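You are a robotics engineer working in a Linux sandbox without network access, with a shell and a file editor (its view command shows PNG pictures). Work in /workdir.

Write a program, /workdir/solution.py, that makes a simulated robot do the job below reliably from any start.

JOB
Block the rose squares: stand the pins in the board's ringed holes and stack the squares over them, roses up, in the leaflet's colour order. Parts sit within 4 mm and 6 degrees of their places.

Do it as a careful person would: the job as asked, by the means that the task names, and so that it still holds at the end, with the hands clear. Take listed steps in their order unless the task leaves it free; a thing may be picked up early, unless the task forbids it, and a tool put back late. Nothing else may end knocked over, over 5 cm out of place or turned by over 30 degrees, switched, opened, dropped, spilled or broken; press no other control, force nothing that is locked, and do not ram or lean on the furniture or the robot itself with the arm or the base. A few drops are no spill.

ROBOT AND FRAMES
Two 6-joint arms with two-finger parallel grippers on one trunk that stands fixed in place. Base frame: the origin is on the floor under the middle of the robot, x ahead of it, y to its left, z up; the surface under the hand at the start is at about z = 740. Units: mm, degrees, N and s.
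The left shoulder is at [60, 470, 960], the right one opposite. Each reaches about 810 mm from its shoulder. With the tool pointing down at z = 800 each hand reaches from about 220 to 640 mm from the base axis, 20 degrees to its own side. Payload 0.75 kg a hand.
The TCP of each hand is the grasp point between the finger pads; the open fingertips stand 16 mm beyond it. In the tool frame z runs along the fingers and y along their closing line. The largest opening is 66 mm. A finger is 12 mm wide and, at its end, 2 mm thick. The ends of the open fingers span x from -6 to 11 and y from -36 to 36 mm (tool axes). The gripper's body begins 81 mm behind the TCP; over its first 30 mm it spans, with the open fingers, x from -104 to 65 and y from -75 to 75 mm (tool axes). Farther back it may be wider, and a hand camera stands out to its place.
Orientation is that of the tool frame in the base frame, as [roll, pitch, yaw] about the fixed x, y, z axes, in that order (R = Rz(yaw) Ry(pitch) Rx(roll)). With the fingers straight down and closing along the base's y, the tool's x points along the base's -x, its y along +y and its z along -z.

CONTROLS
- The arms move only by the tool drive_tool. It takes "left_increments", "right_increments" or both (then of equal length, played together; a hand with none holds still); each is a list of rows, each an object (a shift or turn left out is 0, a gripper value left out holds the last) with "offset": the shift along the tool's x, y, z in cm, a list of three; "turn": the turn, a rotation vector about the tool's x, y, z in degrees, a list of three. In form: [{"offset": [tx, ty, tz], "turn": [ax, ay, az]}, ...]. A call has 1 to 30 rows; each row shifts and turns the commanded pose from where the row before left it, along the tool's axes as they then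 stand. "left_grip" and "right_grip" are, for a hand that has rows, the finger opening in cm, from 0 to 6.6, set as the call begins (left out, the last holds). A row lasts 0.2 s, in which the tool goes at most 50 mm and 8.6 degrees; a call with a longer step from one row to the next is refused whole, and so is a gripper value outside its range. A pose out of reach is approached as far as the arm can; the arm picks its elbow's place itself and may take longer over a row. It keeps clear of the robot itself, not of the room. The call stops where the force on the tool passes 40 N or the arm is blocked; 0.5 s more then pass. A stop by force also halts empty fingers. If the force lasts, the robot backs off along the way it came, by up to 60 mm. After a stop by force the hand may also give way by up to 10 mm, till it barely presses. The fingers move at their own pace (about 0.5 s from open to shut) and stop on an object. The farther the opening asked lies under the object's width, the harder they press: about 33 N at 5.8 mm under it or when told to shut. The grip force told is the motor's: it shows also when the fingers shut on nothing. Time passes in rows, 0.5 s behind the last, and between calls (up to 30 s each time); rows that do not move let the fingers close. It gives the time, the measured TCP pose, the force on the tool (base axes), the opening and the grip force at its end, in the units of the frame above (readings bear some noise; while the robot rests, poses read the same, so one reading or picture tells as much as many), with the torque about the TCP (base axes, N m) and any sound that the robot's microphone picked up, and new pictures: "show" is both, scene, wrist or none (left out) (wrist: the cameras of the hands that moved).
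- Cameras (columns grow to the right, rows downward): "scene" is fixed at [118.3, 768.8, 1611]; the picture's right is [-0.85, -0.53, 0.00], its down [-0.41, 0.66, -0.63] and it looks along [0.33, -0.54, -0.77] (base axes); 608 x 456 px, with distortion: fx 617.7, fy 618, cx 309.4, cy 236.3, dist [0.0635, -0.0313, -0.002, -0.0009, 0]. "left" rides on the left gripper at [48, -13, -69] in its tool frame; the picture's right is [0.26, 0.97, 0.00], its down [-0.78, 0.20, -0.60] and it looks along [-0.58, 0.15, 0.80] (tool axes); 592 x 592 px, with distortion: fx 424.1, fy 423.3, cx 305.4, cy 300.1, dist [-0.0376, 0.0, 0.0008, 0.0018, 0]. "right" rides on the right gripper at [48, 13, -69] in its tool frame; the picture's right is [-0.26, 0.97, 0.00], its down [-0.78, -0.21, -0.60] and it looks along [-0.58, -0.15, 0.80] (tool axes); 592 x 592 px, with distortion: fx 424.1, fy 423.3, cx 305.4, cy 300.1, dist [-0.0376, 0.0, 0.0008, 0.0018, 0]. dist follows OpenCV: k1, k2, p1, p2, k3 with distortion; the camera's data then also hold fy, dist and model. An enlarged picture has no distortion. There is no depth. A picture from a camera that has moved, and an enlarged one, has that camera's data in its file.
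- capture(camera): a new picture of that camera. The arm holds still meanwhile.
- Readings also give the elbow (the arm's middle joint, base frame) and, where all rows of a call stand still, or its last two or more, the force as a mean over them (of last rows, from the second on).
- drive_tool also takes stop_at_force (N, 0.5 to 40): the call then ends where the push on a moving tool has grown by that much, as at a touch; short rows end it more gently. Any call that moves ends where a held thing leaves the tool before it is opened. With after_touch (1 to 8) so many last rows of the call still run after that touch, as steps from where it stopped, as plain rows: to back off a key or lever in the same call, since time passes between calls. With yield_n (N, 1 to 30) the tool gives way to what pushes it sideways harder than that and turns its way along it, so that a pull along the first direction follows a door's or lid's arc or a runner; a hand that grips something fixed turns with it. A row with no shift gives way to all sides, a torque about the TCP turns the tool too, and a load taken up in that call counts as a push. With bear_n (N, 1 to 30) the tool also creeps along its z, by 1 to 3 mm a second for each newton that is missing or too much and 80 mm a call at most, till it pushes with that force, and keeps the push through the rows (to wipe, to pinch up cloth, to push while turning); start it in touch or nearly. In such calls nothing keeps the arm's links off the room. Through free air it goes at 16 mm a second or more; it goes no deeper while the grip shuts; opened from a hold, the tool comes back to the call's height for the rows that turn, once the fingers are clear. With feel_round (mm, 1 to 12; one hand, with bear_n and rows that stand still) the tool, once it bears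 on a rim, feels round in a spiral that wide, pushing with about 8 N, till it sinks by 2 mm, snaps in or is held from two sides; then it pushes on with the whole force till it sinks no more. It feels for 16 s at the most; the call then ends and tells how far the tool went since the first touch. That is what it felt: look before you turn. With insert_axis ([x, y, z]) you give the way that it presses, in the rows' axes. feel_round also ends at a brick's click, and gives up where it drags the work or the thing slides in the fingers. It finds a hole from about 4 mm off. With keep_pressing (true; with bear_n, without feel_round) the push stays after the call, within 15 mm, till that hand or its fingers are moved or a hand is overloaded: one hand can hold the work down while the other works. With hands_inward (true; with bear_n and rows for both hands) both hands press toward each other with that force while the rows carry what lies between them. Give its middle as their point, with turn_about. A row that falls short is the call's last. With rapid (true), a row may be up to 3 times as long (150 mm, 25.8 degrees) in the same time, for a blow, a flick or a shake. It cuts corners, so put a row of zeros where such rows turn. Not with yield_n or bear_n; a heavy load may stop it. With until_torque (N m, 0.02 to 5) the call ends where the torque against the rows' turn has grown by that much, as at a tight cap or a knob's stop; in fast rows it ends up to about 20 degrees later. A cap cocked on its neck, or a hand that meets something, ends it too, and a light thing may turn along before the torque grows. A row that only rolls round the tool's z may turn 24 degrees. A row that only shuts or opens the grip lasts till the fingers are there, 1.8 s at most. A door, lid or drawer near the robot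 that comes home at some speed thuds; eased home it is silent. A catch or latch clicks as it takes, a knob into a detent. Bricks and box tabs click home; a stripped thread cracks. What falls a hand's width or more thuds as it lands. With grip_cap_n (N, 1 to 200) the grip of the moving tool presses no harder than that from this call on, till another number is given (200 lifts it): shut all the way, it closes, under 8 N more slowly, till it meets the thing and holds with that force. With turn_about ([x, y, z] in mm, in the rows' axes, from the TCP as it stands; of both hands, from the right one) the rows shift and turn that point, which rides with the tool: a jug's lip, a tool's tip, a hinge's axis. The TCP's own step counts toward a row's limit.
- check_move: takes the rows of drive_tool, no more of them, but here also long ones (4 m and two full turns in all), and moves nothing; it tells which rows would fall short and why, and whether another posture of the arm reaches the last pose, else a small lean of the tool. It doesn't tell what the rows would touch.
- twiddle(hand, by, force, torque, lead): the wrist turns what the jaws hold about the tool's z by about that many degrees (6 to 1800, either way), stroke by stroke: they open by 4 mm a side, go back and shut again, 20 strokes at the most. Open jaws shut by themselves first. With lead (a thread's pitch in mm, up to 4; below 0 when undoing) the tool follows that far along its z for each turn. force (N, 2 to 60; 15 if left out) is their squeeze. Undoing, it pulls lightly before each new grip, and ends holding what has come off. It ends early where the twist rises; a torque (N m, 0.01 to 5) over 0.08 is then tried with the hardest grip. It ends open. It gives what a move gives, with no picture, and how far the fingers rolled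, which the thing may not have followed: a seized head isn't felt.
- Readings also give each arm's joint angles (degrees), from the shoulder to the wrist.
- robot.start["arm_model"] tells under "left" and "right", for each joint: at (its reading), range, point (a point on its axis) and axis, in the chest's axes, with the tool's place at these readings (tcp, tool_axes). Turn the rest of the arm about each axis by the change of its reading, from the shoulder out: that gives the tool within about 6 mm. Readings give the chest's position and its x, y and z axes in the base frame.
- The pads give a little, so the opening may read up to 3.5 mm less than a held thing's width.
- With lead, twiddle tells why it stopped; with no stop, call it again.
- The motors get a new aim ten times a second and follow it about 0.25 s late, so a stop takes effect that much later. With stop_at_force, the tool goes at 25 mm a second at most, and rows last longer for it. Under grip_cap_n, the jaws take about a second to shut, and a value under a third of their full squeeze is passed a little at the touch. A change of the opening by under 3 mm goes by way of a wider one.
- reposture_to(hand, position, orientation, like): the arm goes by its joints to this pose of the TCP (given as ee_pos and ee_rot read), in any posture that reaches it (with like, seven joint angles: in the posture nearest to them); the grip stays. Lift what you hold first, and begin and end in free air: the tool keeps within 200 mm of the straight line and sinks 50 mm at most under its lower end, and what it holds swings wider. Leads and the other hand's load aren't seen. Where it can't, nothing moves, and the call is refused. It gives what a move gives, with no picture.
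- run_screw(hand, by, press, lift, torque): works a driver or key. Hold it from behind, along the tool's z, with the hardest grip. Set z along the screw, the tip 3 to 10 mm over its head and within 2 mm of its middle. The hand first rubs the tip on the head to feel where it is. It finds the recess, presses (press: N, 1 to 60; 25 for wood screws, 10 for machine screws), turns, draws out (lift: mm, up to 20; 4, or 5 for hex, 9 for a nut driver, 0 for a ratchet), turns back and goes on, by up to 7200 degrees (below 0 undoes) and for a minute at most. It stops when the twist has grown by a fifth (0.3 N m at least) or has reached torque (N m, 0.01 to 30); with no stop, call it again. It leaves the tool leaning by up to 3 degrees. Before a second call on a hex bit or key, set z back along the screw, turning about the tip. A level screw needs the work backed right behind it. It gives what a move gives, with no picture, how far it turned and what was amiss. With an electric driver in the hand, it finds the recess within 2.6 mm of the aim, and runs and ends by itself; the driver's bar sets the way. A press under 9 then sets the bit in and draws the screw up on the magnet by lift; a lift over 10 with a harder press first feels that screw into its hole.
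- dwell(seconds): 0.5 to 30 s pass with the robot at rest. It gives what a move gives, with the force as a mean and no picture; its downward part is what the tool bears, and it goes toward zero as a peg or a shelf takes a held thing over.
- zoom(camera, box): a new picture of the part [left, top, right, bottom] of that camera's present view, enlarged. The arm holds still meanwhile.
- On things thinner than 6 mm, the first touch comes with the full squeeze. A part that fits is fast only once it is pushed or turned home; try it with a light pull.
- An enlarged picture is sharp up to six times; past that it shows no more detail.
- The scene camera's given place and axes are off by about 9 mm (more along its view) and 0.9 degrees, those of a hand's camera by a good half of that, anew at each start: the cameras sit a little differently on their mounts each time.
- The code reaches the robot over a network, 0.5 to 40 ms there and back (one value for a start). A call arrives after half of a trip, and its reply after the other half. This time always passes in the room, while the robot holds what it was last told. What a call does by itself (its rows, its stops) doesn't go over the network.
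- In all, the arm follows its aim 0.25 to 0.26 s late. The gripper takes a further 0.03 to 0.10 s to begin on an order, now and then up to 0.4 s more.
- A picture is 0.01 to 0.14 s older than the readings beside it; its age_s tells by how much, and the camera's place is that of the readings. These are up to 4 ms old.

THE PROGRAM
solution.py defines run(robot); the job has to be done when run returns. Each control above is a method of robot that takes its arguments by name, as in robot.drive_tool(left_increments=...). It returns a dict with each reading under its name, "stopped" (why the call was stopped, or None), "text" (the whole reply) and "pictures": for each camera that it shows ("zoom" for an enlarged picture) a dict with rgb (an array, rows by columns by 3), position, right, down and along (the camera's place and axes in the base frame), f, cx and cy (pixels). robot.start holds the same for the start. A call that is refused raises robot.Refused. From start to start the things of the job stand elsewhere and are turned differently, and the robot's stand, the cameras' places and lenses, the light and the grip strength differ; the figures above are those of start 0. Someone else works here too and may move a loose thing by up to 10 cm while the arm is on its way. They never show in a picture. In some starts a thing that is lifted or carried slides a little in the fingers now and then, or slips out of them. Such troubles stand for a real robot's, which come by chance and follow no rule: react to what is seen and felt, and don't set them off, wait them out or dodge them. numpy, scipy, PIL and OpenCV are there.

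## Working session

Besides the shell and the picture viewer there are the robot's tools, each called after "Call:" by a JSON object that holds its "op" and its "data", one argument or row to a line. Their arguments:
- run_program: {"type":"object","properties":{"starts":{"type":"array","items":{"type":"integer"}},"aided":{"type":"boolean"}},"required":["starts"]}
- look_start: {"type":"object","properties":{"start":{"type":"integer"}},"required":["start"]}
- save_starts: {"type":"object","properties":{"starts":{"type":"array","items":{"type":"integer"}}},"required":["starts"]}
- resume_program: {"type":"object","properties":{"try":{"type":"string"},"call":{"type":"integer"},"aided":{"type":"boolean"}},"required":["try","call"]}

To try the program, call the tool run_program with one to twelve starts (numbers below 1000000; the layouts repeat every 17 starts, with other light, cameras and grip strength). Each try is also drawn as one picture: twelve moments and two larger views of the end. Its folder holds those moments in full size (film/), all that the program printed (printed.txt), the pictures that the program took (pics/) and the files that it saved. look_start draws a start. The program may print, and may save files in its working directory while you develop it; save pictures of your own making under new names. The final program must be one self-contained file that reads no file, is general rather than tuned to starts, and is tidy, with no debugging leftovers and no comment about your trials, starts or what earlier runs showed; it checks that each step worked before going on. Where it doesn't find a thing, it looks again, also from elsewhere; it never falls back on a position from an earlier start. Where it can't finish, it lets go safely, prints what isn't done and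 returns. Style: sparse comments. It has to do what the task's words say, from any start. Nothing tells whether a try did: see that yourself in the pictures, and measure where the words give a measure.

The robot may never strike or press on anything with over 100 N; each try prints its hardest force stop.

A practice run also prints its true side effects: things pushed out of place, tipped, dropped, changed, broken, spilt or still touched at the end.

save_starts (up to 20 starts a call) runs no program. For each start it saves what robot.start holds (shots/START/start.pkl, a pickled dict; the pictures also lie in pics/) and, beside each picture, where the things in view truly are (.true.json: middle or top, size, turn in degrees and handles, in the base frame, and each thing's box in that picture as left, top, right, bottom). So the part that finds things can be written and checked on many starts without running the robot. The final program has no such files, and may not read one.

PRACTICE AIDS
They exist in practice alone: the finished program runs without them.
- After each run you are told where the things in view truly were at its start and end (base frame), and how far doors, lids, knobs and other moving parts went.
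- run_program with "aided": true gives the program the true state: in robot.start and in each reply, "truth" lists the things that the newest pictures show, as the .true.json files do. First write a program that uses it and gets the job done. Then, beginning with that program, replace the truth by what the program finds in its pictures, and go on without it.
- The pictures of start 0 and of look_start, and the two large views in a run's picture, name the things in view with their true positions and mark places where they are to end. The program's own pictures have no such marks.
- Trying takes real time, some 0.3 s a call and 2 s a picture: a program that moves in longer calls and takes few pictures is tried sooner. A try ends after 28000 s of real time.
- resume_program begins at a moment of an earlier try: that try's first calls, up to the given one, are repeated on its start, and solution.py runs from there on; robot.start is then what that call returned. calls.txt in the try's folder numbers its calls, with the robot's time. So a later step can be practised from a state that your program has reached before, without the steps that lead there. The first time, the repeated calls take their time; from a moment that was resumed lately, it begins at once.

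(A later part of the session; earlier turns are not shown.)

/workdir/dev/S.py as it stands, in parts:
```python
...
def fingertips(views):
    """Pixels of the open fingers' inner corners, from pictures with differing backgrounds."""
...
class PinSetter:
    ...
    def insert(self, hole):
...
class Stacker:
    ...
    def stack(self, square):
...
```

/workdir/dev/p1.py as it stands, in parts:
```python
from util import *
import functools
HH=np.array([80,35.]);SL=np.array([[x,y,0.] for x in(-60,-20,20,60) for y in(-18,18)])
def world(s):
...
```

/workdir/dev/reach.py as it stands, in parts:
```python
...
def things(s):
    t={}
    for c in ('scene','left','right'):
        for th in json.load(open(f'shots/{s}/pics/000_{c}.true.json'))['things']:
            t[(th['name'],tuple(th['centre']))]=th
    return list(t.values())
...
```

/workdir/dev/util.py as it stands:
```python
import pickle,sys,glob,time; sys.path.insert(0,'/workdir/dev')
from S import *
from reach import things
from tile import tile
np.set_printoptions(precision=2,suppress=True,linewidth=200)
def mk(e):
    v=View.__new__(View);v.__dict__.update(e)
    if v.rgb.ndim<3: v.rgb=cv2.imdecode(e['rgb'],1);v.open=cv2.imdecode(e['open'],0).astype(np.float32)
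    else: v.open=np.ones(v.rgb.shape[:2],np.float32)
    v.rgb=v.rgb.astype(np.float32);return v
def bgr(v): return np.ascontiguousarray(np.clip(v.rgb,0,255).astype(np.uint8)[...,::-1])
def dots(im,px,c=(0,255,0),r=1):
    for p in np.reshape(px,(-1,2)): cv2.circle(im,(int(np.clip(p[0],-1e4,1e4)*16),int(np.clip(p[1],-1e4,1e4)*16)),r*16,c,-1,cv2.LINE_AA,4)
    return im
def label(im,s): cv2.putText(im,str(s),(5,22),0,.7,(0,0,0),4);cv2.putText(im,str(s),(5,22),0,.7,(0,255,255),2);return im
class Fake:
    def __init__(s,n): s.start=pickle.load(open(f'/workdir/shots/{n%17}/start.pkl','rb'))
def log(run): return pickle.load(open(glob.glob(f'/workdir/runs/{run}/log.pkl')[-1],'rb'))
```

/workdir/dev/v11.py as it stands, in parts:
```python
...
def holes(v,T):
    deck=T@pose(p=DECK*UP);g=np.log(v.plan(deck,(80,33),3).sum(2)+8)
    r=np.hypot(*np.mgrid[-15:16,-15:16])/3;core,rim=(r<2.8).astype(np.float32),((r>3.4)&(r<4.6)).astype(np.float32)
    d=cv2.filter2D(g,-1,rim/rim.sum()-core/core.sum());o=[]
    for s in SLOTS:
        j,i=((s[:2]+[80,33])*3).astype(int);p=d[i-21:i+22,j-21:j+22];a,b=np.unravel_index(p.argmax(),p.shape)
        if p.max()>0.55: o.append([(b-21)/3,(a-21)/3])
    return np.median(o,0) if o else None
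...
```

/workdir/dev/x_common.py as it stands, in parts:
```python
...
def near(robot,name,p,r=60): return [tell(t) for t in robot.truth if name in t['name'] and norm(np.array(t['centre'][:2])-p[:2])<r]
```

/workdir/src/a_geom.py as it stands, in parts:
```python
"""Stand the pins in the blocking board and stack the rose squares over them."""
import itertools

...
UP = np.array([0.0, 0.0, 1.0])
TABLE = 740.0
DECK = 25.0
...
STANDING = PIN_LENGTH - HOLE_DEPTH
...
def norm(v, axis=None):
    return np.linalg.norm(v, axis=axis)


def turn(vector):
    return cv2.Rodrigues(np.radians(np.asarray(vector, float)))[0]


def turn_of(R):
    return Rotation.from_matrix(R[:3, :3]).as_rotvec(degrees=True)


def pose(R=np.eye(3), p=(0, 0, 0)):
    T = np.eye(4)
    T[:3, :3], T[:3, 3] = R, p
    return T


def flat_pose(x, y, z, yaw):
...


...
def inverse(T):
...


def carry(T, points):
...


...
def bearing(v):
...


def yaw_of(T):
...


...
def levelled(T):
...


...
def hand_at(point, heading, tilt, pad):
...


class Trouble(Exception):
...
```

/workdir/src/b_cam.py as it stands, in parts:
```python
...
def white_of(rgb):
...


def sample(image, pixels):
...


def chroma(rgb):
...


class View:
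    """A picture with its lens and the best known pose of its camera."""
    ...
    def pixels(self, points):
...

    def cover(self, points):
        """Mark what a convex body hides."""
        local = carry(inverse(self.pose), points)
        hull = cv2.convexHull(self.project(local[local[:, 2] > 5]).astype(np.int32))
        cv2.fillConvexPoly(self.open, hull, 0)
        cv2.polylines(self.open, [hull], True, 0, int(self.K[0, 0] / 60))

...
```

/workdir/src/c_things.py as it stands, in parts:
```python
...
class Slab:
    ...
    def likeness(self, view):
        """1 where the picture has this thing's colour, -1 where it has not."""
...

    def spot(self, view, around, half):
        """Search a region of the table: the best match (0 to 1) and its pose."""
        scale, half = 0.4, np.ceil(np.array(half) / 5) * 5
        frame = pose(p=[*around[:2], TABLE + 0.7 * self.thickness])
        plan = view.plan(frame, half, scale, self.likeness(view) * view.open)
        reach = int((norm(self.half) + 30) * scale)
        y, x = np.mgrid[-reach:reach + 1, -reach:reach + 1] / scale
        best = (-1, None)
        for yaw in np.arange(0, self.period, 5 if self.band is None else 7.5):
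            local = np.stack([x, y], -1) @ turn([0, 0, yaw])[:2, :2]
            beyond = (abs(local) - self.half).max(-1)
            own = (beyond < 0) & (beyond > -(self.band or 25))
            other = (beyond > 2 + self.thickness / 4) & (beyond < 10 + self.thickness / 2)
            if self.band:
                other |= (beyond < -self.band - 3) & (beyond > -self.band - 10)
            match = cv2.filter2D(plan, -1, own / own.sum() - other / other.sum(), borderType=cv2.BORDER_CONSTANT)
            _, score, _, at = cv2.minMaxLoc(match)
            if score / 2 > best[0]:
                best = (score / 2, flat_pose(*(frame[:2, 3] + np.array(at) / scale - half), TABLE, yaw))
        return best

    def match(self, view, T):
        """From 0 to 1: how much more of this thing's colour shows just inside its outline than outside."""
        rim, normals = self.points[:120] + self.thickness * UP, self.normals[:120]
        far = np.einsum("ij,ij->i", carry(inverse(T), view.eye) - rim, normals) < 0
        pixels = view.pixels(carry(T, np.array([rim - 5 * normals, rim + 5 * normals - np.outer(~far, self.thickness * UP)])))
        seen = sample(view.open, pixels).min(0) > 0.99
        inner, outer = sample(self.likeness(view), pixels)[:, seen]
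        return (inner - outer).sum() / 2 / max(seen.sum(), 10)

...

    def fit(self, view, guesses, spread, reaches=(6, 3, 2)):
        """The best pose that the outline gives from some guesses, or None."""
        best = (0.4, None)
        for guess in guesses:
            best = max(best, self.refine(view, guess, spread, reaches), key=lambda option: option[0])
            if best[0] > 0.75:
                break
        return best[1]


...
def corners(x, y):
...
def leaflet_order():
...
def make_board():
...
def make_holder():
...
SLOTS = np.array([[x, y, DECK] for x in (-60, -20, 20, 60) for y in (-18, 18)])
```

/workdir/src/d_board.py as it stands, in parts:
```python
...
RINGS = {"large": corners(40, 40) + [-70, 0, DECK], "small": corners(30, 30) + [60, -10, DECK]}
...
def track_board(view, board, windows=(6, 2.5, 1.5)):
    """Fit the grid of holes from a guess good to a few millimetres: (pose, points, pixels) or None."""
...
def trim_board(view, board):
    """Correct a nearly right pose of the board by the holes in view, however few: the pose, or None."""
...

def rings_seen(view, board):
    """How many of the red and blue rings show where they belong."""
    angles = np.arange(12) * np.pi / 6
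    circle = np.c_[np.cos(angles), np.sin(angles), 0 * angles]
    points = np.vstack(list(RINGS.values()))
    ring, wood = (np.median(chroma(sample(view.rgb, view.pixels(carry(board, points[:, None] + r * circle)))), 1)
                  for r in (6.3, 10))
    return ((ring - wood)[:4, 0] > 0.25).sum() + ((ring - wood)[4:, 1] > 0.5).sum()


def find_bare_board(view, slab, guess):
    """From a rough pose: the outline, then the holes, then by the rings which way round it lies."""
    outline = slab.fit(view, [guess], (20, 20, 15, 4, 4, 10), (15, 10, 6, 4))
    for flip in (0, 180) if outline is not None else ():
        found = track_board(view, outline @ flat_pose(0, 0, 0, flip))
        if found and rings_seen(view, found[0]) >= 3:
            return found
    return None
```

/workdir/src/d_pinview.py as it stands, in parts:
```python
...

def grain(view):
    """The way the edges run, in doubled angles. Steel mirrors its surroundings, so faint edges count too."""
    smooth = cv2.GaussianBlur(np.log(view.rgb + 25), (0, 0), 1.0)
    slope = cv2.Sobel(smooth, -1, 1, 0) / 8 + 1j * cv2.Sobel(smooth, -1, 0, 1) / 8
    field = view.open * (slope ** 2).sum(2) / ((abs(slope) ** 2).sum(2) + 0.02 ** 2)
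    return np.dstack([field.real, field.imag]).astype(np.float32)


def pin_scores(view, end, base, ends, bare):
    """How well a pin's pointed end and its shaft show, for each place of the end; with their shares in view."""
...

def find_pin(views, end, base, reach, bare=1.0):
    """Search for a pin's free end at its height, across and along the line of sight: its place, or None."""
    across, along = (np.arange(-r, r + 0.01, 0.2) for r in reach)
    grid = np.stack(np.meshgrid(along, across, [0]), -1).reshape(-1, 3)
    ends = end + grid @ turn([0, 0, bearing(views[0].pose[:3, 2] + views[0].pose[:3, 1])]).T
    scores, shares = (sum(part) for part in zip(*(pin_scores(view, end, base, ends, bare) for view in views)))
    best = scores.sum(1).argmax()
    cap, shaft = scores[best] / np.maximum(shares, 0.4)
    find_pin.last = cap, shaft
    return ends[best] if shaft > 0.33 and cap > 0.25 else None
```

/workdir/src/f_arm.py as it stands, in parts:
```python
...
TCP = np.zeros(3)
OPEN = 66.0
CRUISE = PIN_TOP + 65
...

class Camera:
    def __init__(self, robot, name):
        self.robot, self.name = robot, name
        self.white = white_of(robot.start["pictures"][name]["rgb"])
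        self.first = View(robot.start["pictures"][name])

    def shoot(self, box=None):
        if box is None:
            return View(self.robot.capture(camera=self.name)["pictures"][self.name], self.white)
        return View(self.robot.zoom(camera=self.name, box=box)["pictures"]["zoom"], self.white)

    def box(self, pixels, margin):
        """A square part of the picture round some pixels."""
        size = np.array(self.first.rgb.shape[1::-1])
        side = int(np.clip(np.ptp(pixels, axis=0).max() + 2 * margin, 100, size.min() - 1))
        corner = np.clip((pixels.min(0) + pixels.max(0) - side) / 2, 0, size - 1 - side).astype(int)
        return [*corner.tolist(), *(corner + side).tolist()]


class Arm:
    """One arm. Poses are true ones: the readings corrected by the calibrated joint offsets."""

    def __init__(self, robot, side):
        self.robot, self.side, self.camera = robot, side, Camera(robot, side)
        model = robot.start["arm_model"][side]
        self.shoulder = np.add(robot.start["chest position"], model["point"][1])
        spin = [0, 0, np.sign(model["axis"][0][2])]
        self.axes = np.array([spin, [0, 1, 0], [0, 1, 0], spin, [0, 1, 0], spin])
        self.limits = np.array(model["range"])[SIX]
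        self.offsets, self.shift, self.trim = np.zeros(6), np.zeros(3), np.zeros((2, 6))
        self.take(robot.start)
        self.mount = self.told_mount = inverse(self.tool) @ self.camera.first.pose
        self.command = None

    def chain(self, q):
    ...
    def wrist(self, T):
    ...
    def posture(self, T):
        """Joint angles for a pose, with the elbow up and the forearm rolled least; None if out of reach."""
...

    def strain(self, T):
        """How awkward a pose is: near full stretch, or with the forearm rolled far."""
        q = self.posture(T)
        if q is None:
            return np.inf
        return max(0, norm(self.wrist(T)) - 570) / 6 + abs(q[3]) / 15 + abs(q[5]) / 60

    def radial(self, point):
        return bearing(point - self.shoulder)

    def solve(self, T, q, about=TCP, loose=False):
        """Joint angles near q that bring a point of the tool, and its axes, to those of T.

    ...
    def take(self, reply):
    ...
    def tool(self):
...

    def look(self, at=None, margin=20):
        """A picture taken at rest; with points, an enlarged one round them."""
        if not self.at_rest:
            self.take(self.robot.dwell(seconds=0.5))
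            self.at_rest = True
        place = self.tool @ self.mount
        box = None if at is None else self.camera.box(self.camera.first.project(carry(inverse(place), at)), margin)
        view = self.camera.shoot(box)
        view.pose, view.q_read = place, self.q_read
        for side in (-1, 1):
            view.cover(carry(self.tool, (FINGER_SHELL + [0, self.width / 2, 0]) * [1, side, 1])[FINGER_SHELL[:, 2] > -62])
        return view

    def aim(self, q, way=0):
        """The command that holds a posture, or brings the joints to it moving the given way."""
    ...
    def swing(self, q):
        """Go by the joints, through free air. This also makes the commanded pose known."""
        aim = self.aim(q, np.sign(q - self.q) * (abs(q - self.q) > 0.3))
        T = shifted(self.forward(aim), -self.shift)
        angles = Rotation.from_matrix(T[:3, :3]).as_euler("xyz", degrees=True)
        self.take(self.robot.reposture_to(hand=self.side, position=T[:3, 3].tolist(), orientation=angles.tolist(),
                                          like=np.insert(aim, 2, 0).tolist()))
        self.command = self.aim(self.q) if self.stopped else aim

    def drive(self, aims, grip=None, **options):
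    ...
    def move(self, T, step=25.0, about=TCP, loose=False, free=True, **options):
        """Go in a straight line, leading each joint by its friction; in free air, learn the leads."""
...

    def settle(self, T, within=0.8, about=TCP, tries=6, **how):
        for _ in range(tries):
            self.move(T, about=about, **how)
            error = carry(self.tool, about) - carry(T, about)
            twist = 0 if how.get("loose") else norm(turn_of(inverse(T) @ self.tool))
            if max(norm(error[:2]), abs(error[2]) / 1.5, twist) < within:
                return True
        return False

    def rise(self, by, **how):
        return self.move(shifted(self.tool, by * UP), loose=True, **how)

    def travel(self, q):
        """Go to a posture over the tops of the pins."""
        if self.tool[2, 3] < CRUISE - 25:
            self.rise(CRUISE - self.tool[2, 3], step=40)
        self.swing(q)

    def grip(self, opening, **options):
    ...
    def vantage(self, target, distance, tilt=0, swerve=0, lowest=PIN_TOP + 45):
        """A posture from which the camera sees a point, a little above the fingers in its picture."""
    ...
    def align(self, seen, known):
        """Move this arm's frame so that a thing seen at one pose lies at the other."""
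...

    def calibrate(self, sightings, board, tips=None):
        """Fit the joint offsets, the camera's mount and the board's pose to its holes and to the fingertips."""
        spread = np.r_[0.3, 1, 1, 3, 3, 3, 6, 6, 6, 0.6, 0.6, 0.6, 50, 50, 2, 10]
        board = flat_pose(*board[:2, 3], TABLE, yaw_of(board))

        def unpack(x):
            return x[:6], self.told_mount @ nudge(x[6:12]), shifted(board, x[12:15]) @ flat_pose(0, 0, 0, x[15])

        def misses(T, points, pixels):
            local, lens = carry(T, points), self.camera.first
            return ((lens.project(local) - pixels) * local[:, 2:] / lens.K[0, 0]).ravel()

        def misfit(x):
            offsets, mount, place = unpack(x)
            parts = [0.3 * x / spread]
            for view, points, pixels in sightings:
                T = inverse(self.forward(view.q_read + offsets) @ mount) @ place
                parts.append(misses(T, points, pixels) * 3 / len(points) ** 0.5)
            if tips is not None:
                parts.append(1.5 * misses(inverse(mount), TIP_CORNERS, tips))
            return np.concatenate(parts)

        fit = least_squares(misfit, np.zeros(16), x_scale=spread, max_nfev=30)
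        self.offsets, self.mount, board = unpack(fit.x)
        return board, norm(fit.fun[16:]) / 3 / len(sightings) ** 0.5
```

View /workdir/dev/t.png

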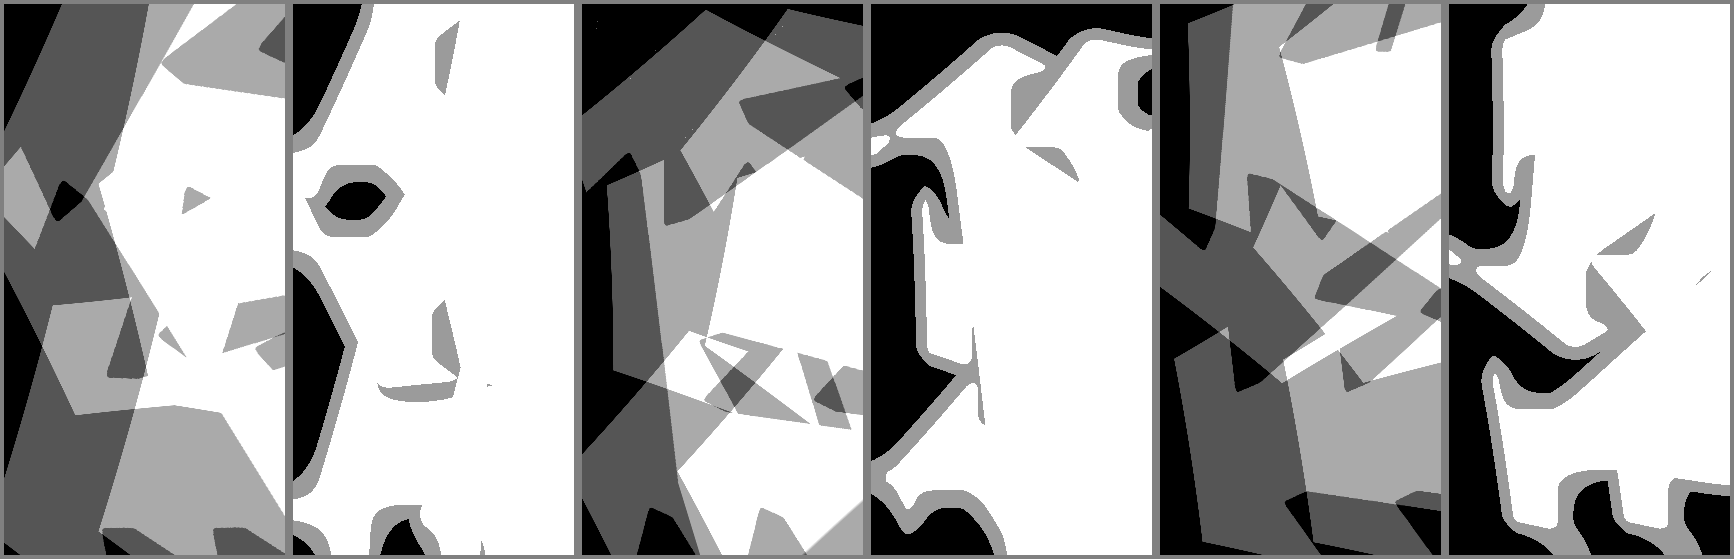

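```bash
cd /workdir && python3 - <<'E'
s=open('src/c_things.py').read()
old=s[s.index('    def spot('):s.index('    def match(')]
new='''    def spot(self, view, around, half, height=0):
        """Search a region at a height over the table: the best match (0 to 1) and its pose."""
        scale, half = 0.4, np.ceil(np.array(half) / 5) * 5
        frame = pose(p=[*around[:2], TABLE + height + 0.7 * self.thickness])
        plan = view.plan(frame, half, scale, self.likeness(view) * view.open)
        reach = int((norm(self.half) + 30) * scale)
        pale = 0.5 + cv2.blur(view.plan(frame, half, scale, (view.pale() - 0.5) * view.open), (2 * reach, 2 * reach))
        y, x = np.mgrid[-reach:reach + 1, -reach:reach + 1] / scale
        best = (-1, None)
        for yaw in np.arange(0, self.period, 5 if self.band is None else 7.5):
            local = np.stack([x, y], -1) @ turn([0, 0, yaw])[:2, :2]
            beyond = (abs(local) - self.half).max(-1)
            own = (beyond < 0) & (beyond > -(self.band or 25))
            other = (beyond > 2 + self.thickness / 4) & (beyond < 10 + self.thickness / 2)
            if self.band:
                other |= (beyond < -self.band - 3) & (beyond > -self.band - 10)
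            match = cv2.filter2D(plan, -1, own / own.sum() - other / other.sum(), borderType=cv2.BORDER_CONSTANT)
            _, score, _, at = cv2.minMaxLoc(match * np.minimum(pale + 0.3, 1))
            if score / 2 > best[0]:
                best = (score / 2, flat_pose(*(frame[:2, 3] + np.array(at) / scale - half), TABLE + height, yaw))
        return best

'''
s=s.replace(old,new)
s=s.replace('''    def fit(self, view, guesses, spread, reaches=(6, 3, 2)):
        """The best pose that the outline gives from some guesses, or None."""
        best = (0.4, None)''','''    def fit(self, view, guesses, spread, reaches=(6, 3, 2), least=0.4):
        """The best pose that the outline gives from some guesses, or None."""
        best = (least, None)''')
open('src/c_things.py','w').write(s)
s=open('src/b_cam.py').read()
s=s.replace('''    def cover(self''','''    def pale(self):
        """1 where the picture is as light and colourless as the table."""
        top = self.rgb.max(2)
        return ((self.rgb.min(2) > 0.7 * top) & (top > 0.4 * np.percentile(top, 85))).astype(np.float32)

    def cover(self''')
open('src/b_cam.py','w').write(s)

s=open('src/f_arm.py').read()
old=s[s.index('class Camera:'):s.index('class Arm:')]
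s=s.replace(old,'')
s=s.replace('''        self.robot, self.side, self.camera = robot, side, Camera(robot, side)
''','''        self.robot, self.side, self.lens = robot, side, View(robot.start["pictures"][side])
        self.white = white_of(self.lens.rgb)
''').replace("self.camera.first","self.lens")
s=s.replace("        self.command = None\n","        self.command, self.unreached = None, []\n")
old=s[s.index('    def look('):s.index('        for side in (-1, 1):\n            view.cover')]
s=s.replace(old,'''    def look(self):
        """A picture taken at rest."""
        if not self.at_rest:
            self.take(self.robot.dwell(seconds=0.5))
            self.at_rest = True
        view = View(self.robot.capture(camera=self.side)["pictures"][self.side], self.white)
        view.pose, view.q_read = self.tool @ self.mount, self.q_read
''')
old=s[s.index('    def strain('):s.index('    def radial(')]
s=s.replace(old,'''    def strain(self, T):
        """How awkward a pose is: near full stretch, with the forearm rolled far, or with the wrist straight."""
        q = self.posture(T)
        if q is None:
            return np.inf
        roll, pitch = abs(q[3]), q[4] - self.offsets[4]
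        if pitch < 10 and roll > 3:
            return np.inf
        missed = sum(norm(T[:3, 3] - U[:3, 3]) < 30 and norm(turn_of(inverse(U) @ T)) < 12 for U in self.unreached)
        return max(0, norm(self.wrist(T)) - 570) / 6 + roll / 15 + max(0, 15 - pitch) / 5 + abs(q[5]) / 60 + 20 * missed

''')
s=s.replace('''        self.take(self.robot.reposture_to(hand=self.side, position=T[:3, 3].tolist(), orientation=angles.tolist(),
                                          like=np.insert(aim, 2, 0).tolist()))
        self.command = self.aim(self.q) if self.stopped else aim
''','''        self.take(self.robot.reposture_to(hand=self.side, position=T[:3, 3].tolist(), orientation=angles.tolist(),
                                          like=np.insert(aim, 2, 0).tolist()))
        self.command = self.aim(self.q) if self.stopped else aim
''')
old=s[s.index('    def settle('):s.index('    def rise(')]
s=s.replace(old,'''    def settle(self, T, within, about=TCP, **how):
        """Move to a pose and correct the miss."""
        for _ in range(6):
            self.move(T, about=about, **how)
            error = carry(self.tool, about) - carry(T, about)
            twist = 0 if how.get("loose") else norm(turn_of(inverse(T) @ self.tool))
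            miss = max(norm(error[:2]), abs(error[2]) / 1.5, twist)
            if miss < within:
                return
        if miss > within + 4:
            self.unreached.append(T)
            raise Trouble(f"the {self.side} hand did not get to its place")

''')
s=s.replace('''        if self.tool[2, 3] < CRUISE - 25:
            self.rise(CRUISE - self.tool[2, 3], step=40)
        self.swing(q)
''','''        self.withdraw()
        self.swing(q)
''').replace('''    def travel(self, q):''','''    def withdraw(self):
        if self.tool[2, 3] < CRUISE - 25:
            self.rise(CRUISE - self.tool[2, 3])

    def travel(self, q):''')
open('src/f_arm.py','w').write(s)

s=open('src/d_pinview.py').read()
old=s[s.index('def find_pin('):]
s=s.replace(old,'''def find_pin(views, end, base, reach, bare=1.0):
    """Search for a pin's free end at its height, across and along the line of sight: its place, or None."""
    across, along = (np.arange(-r, r + 0.01, 0.2) for r in reach)
    axes = turn([0, 0, bearing(views[0].pose[:3, 2] + views[0].pose[:3, 1])]).T
    ends, best = end + np.stack(np.meshgrid(along, across, [0]), -1).reshape(-1, 3) @ axes, (0.72, None)
    for play in (0, -1.2, 1.2):
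        parts = [pin_scores(view, end, base + play * axes[1], ends, bare) for view in views]
        scores, shares = (sum(part) for part in zip(*parts))
        i = scores.sum(1).argmax()
        cap, shaft = scores[i] / np.maximum(shares, 0.4)
        if min(cap, shaft) > 0.25 and cap + shaft > best[0]:
            best = (cap + shaft, ends[i])
    return best[1]


''')
s=s.replace("def grain(view):","@functools.lru_cache(8)\ndef grain(view):")
open('src/d_pinview.py','w').write(s)
s=open('src/a_geom.py').read().replace("import itertools","import functools\nimport itertools");open('src/a_geom.py','w').write(s)

s=open('src/d_board.py').read()
old=s[s.index('def rings_seen('):s.index('def find_bare_board')]
s=s.replace(old,'''def rings_seen(view, board, holes=np.vstack(list(RINGS.values()))):
    """How many of the red and blue rings show where they belong."""
    angles = np.arange(12) * np.pi / 6
    circle = np.c_[np.cos(angles), np.sin(angles), 0 * angles]
    ring, wood = (np.median(chroma(sample(view.rgb, view.pixels(carry(board, holes[:, None] + r * circle)))), 1)
                  for r in (6.3, 10))
    redder, bluer = (ring - wood).T
    return np.where(holes[:, 0] < 0, redder > 0.25, bluer > 0.5).sum()


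''')
open('src/d_board.py','w').write(s)
E
cat > src/g_job.py <<'E'
# ---------------------------------------------------------------- the workplace

ON_TABLE, ANYHOW = (10, 10, 2, 0.5, 0.5, 10), (10, 10, 15, 12, 12, 10)
STANDS = {"left": [(330, 0, 0), (260, 0, -40), (260, 0, 40), (220, 30, 0), (200, 5, 0), (220, 20, 35), (220, 20, -35)],
          "right": [(380, 0, 0), (330, 0, -30), (330, 0, 30), (300, 35, 0), (420, 20, 0)]}
LOOKOUTS = np.array([[400, 220], [620, 150], [400, 480], [620, 480], [400, -10], [400, -220], [620, -170]], float)


class Bench:
    """The arms and what is known of the things on the table, in the left arm's frame."""

    def __init__(self, robot):
        self.left, self.right = Arm(robot, "left"), Arm(robot, "right")
        scene = robot.start["pictures"]["scene"]
        self.scene = View(scene, white_of(scene["rgb"]))
        self.board, self.holder, self.squares = make_board(), make_holder(), leaflet_order()
        self.stocked, self.standing = [(self.holder, slot) for slot in SLOTS], []

    def pin_tops(self):
        return [carry(thing.pose, hole + STANDING * UP)
                for thing, hole in self.stocked + [(self.board, hole) for hole in self.standing]]

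    def park(self, arm):
        point = arm.shoulder + [110, -300 * np.sign(arm.shoulder[1]), 60]
        q = arm.posture(hand_at(point, arm.radial(point), 0, TCP))
        if abs(q - arm.q).max() > 6 or arm.command is None:
            arm.travel(q)

    def make_way(self, arm):
        self.park(self.right if arm is self.left else self.left)

    def view_from(self, arm, q):
        self.make_way(arm)
        arm.travel(q)
        if arm.width < OPEN - 5:
            arm.grip(OPEN)
        return arm.look()

    def views_of(self, point, stands, arm=None):
        """Pictures of a point from some distances and sides, by this arm if it gets there."""
        arms = [arm or self.left, self.right if arm is not self.right else self.left]
        for distance, swerve in stands:
            for each in arms:
                q = each.vantage(point, distance, swerve=swerve)
                if q is not None:
                    view = self.view_from(each, q)
                    view.field = point, (0.8 * distance, 0.8 * distance)
                    yield view
                    break

    def sweep(self, near, stands=((430, 0), (340, 25), (340, -25))):
        """Pictures of the whole table, beginning near a point."""
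        for stand, (x, y) in itertools.product(stands, sorted(LOOKOUTS, key=lambda at: norm(at - near[:2]))):
            yield from self.views_of(np.array([x, y, TABLE]), [stand], self.left if y > 0 else self.right)

    def calibrate(self, arm, board):
        sightings, views = [], []
        for distance, tilt, swerve in STANDS[arm.side]:
            q = arm.vantage(carry(board, DECK * UP), distance, tilt, swerve)
            if q is None:
                continue
            views.append(self.view_from(arm, q))
            found = self.bare_board(views[-1], board)
            if found:
                sightings.append((views[-1], *found[1:]))
                board, _ = arm.calibrate(sightings, found[0])
        if len(sightings) >= 3:
            board, error = arm.calibrate(sightings, board, fingertips(views))
            if error < 1.5:
                return board
        arm.forget()
        raise Trouble("the board did not show clearly")

    def bare_board(self, view, guess):
        found = track_board(view, guess)
        if found and rings_seen(view, found[0]) >= 3:
            return found
        return find_bare_board(view, self.board, guess) or find_bare_board(
            view, self.board, self.board.spot(view, guess[:3, 3], (260, 260))[1])

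    def prepare(self):
        """Calibrate both arms on the board and find everything else."""
        self.park(self.right)
        self.park(self.left)
        self.scene.field = (500, 100), (300, 500)
        for view in itertools.chain([self.scene] * (self.board.pose is None), self.sweep(LOOKOUTS[1])):
            score, self.board.pose = self.board.spot(view, *view.field)
            if score > 0.45:
                break
        self.board.pose = self.calibrate(self.left, self.board.pose)
        self.right.align(self.calibrate(self.right, self.board.pose), self.board.pose)
        missing = [self.holder] + self.squares
        for view in self.sweep(LOOKOUTS[5]):
            missing = [thing for thing in missing if not self.notice(view, thing)]
            if not missing:
                break
        else:
            raise Trouble(f"the {missing[0].name} was not found")
        prints = [carry(thing.pose, corners(*thing.half)) for thing in [self.board, self.holder] + self.squares]
        self.ground = cv2.convexHull(np.vstack(prints)[:, :2].astype(np.float32))

    def notice(self, view, thing, astray=False):
        """Note a thing's pose if a picture shows it on the table or, if astray, on top of something."""
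        score, guess = thing.spot(view, *view.field)
        T = thing.fit(view, [guess], ON_TABLE, (8, 4, 2), 0.7 if astray else 0.55) if score > 0.2 else None
        if T is not None:
            T = levelled(T)
        elif astray:
            guesses = (thing.spot(view, *view.field, height)[1] for height in (12, 30, 60, 90))
            T = thing.fit(view, itertools.chain([thing.pose], guesses), ANYHOW, (10, 6, 3, 2), 0.55)
        if T is None or T[2, 3] < TABLE - 12:
            return False
        turned = 0 if thing.pose is None else yaw_of(thing.pose) - yaw_of(T)
        thing.pose = T @ flat_pose(0, 0, 0, thing.period * round(turned / thing.period))
        return True

    def find(self, thing, arm=None):
        """Look closely where a thing was; failing that, search the table. Gives the picture that shows it."""
        astray, size = thing in self.squares, 330 if thing is self.board else 210
        clues = (view for view in self.sweep(thing.pose[:3, 3]) if self.notice(view, thing, astray))
        for _ in itertools.chain([None], clues):
            for view in self.views_of(carry(thing.pose, thing.thickness * UP), [(size, 0), (size + 70, 30)], arm):
                if self.notice(view, thing, astray):
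                    return view
        raise Trouble(f"the {thing.name} was not found")

    def follow_board(self, view):
        found = trim_board(view, self.board.pose)
        if found is not None:
            self.board.pose = found
        return found is not None


E
python3 - <<'E'
s=open('/workdir/src/f_arm.py').read()
s=s.replace('''        self.offsets, self.shift, self.trim = np.zeros(6), np.zeros(3), np.zeros((2, 6))
''','''        self.offsets, self.shift, self.trim = np.zeros(6), np.zeros(3), np.zeros((2, 6))
''')
s=s.replace('''    def calibrate(self, sightings''','''    def forget(self):
        self.offsets, self.mount = np.zeros(6), self.told_mount

    def calibrate(self, sightings''')
open('/workdir/src/f_arm.py','w').write(s)
E
cd /workdir; python3 dev/build.py; python3 - <<'E'
import sys;sys.path.insert(0,'/workdir/dev')
from util import *
import json
for n in range(17):
    sc=Fake(n).start['pictures']['scene'];v=View(sc,white_of(sc['rgb']));s,T=make_board().spot(v,(500,100),(300,500))
    t=[x for x in things(n) if 'board' in x['name']][0] if 0 else None
    print(n,round(s,2),T[:2,3],end=' | ')
E
cat dev/reach.py | head -20
```

```text
0 0.84 [537.5 165. ] | 1 0.46 [595.  167.5] | 2 0.72 [550. 110.] | 3 0.82 [555. 120.] | 4 0.84 [580.  172.5] | 5 0.79 [600. 155.] | 6 0.48 [640.  217.5] | 7 0.41 [500. 170.] | 8 0.76 [525.  162.5] | 9 0.29 [477.5 120. ] | 10 0.82 [527.5 210. ] | 11 0.8 [502.5 140. ] | 12 0.69 [550. 130.] | 13 0.7 [545.  157.5] | 14 0.66 [575. 115.] | 15 0.83 [632.5  87.5] | 16 0.74 [540.  90.] | import pickle, numpy as np, json
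def things(s):
    t={}
    for c in ('scene','left','right'):
        for th in json.load(open(f'shots/{s}/pics/000_{c}.true.json'))['things']:
            t[(th['name'],tuple(th['centre']))]=th
    return list(t.values())
if __name__=='__main__':
  for s in range(17):
    d=pickle.load(open(f'shots/{s}/start.pkl','rb'))
    L=np.array(d['arm_model']['left']['point'][1][:2]);R=np.array(d['arm_model']['right']['point'][1][:2])
    T=things(s)
    b=[t for t in T if 'board' in t['name']][0]
    a=np.radians(b['yaw']);M=np.array([[np.cos(a),-np.sin(a)],[np.sin(a),np.cos(a)]])
    f=lambda p:'%d/%d'%(np.linalg.norm(p[:2]-L),np.linalg.norm(p[:2]-R))
    g=lambda x,y:np.array(b['centre'][:2])+M@[x,y]
    print(s,L,R,'red',[f(g(x,y)) for x in(-110,-30) for y in(-40,40)],'blue',[f(g(x,y)) for x in(30,90) for y in(-40,20)])
    P=np.array([t['centre'] for t in T if 'pin' in t['name']])
    dl=np.linalg.norm(P[:,:2]-L,axis=1);dr=np.linalg.norm(P[:,:2]-R,axis=1)
    print('    stacks',f(g(-70,0)),f(g(60,-10)),'pins L %d-%d R %d-%d'%(dl.min(),dl.max(),dr.min(),dr.max()),'sq',[t['name'][0]+f(np.array(t['centre'])) for t in T if 'square' in t['name']])
```

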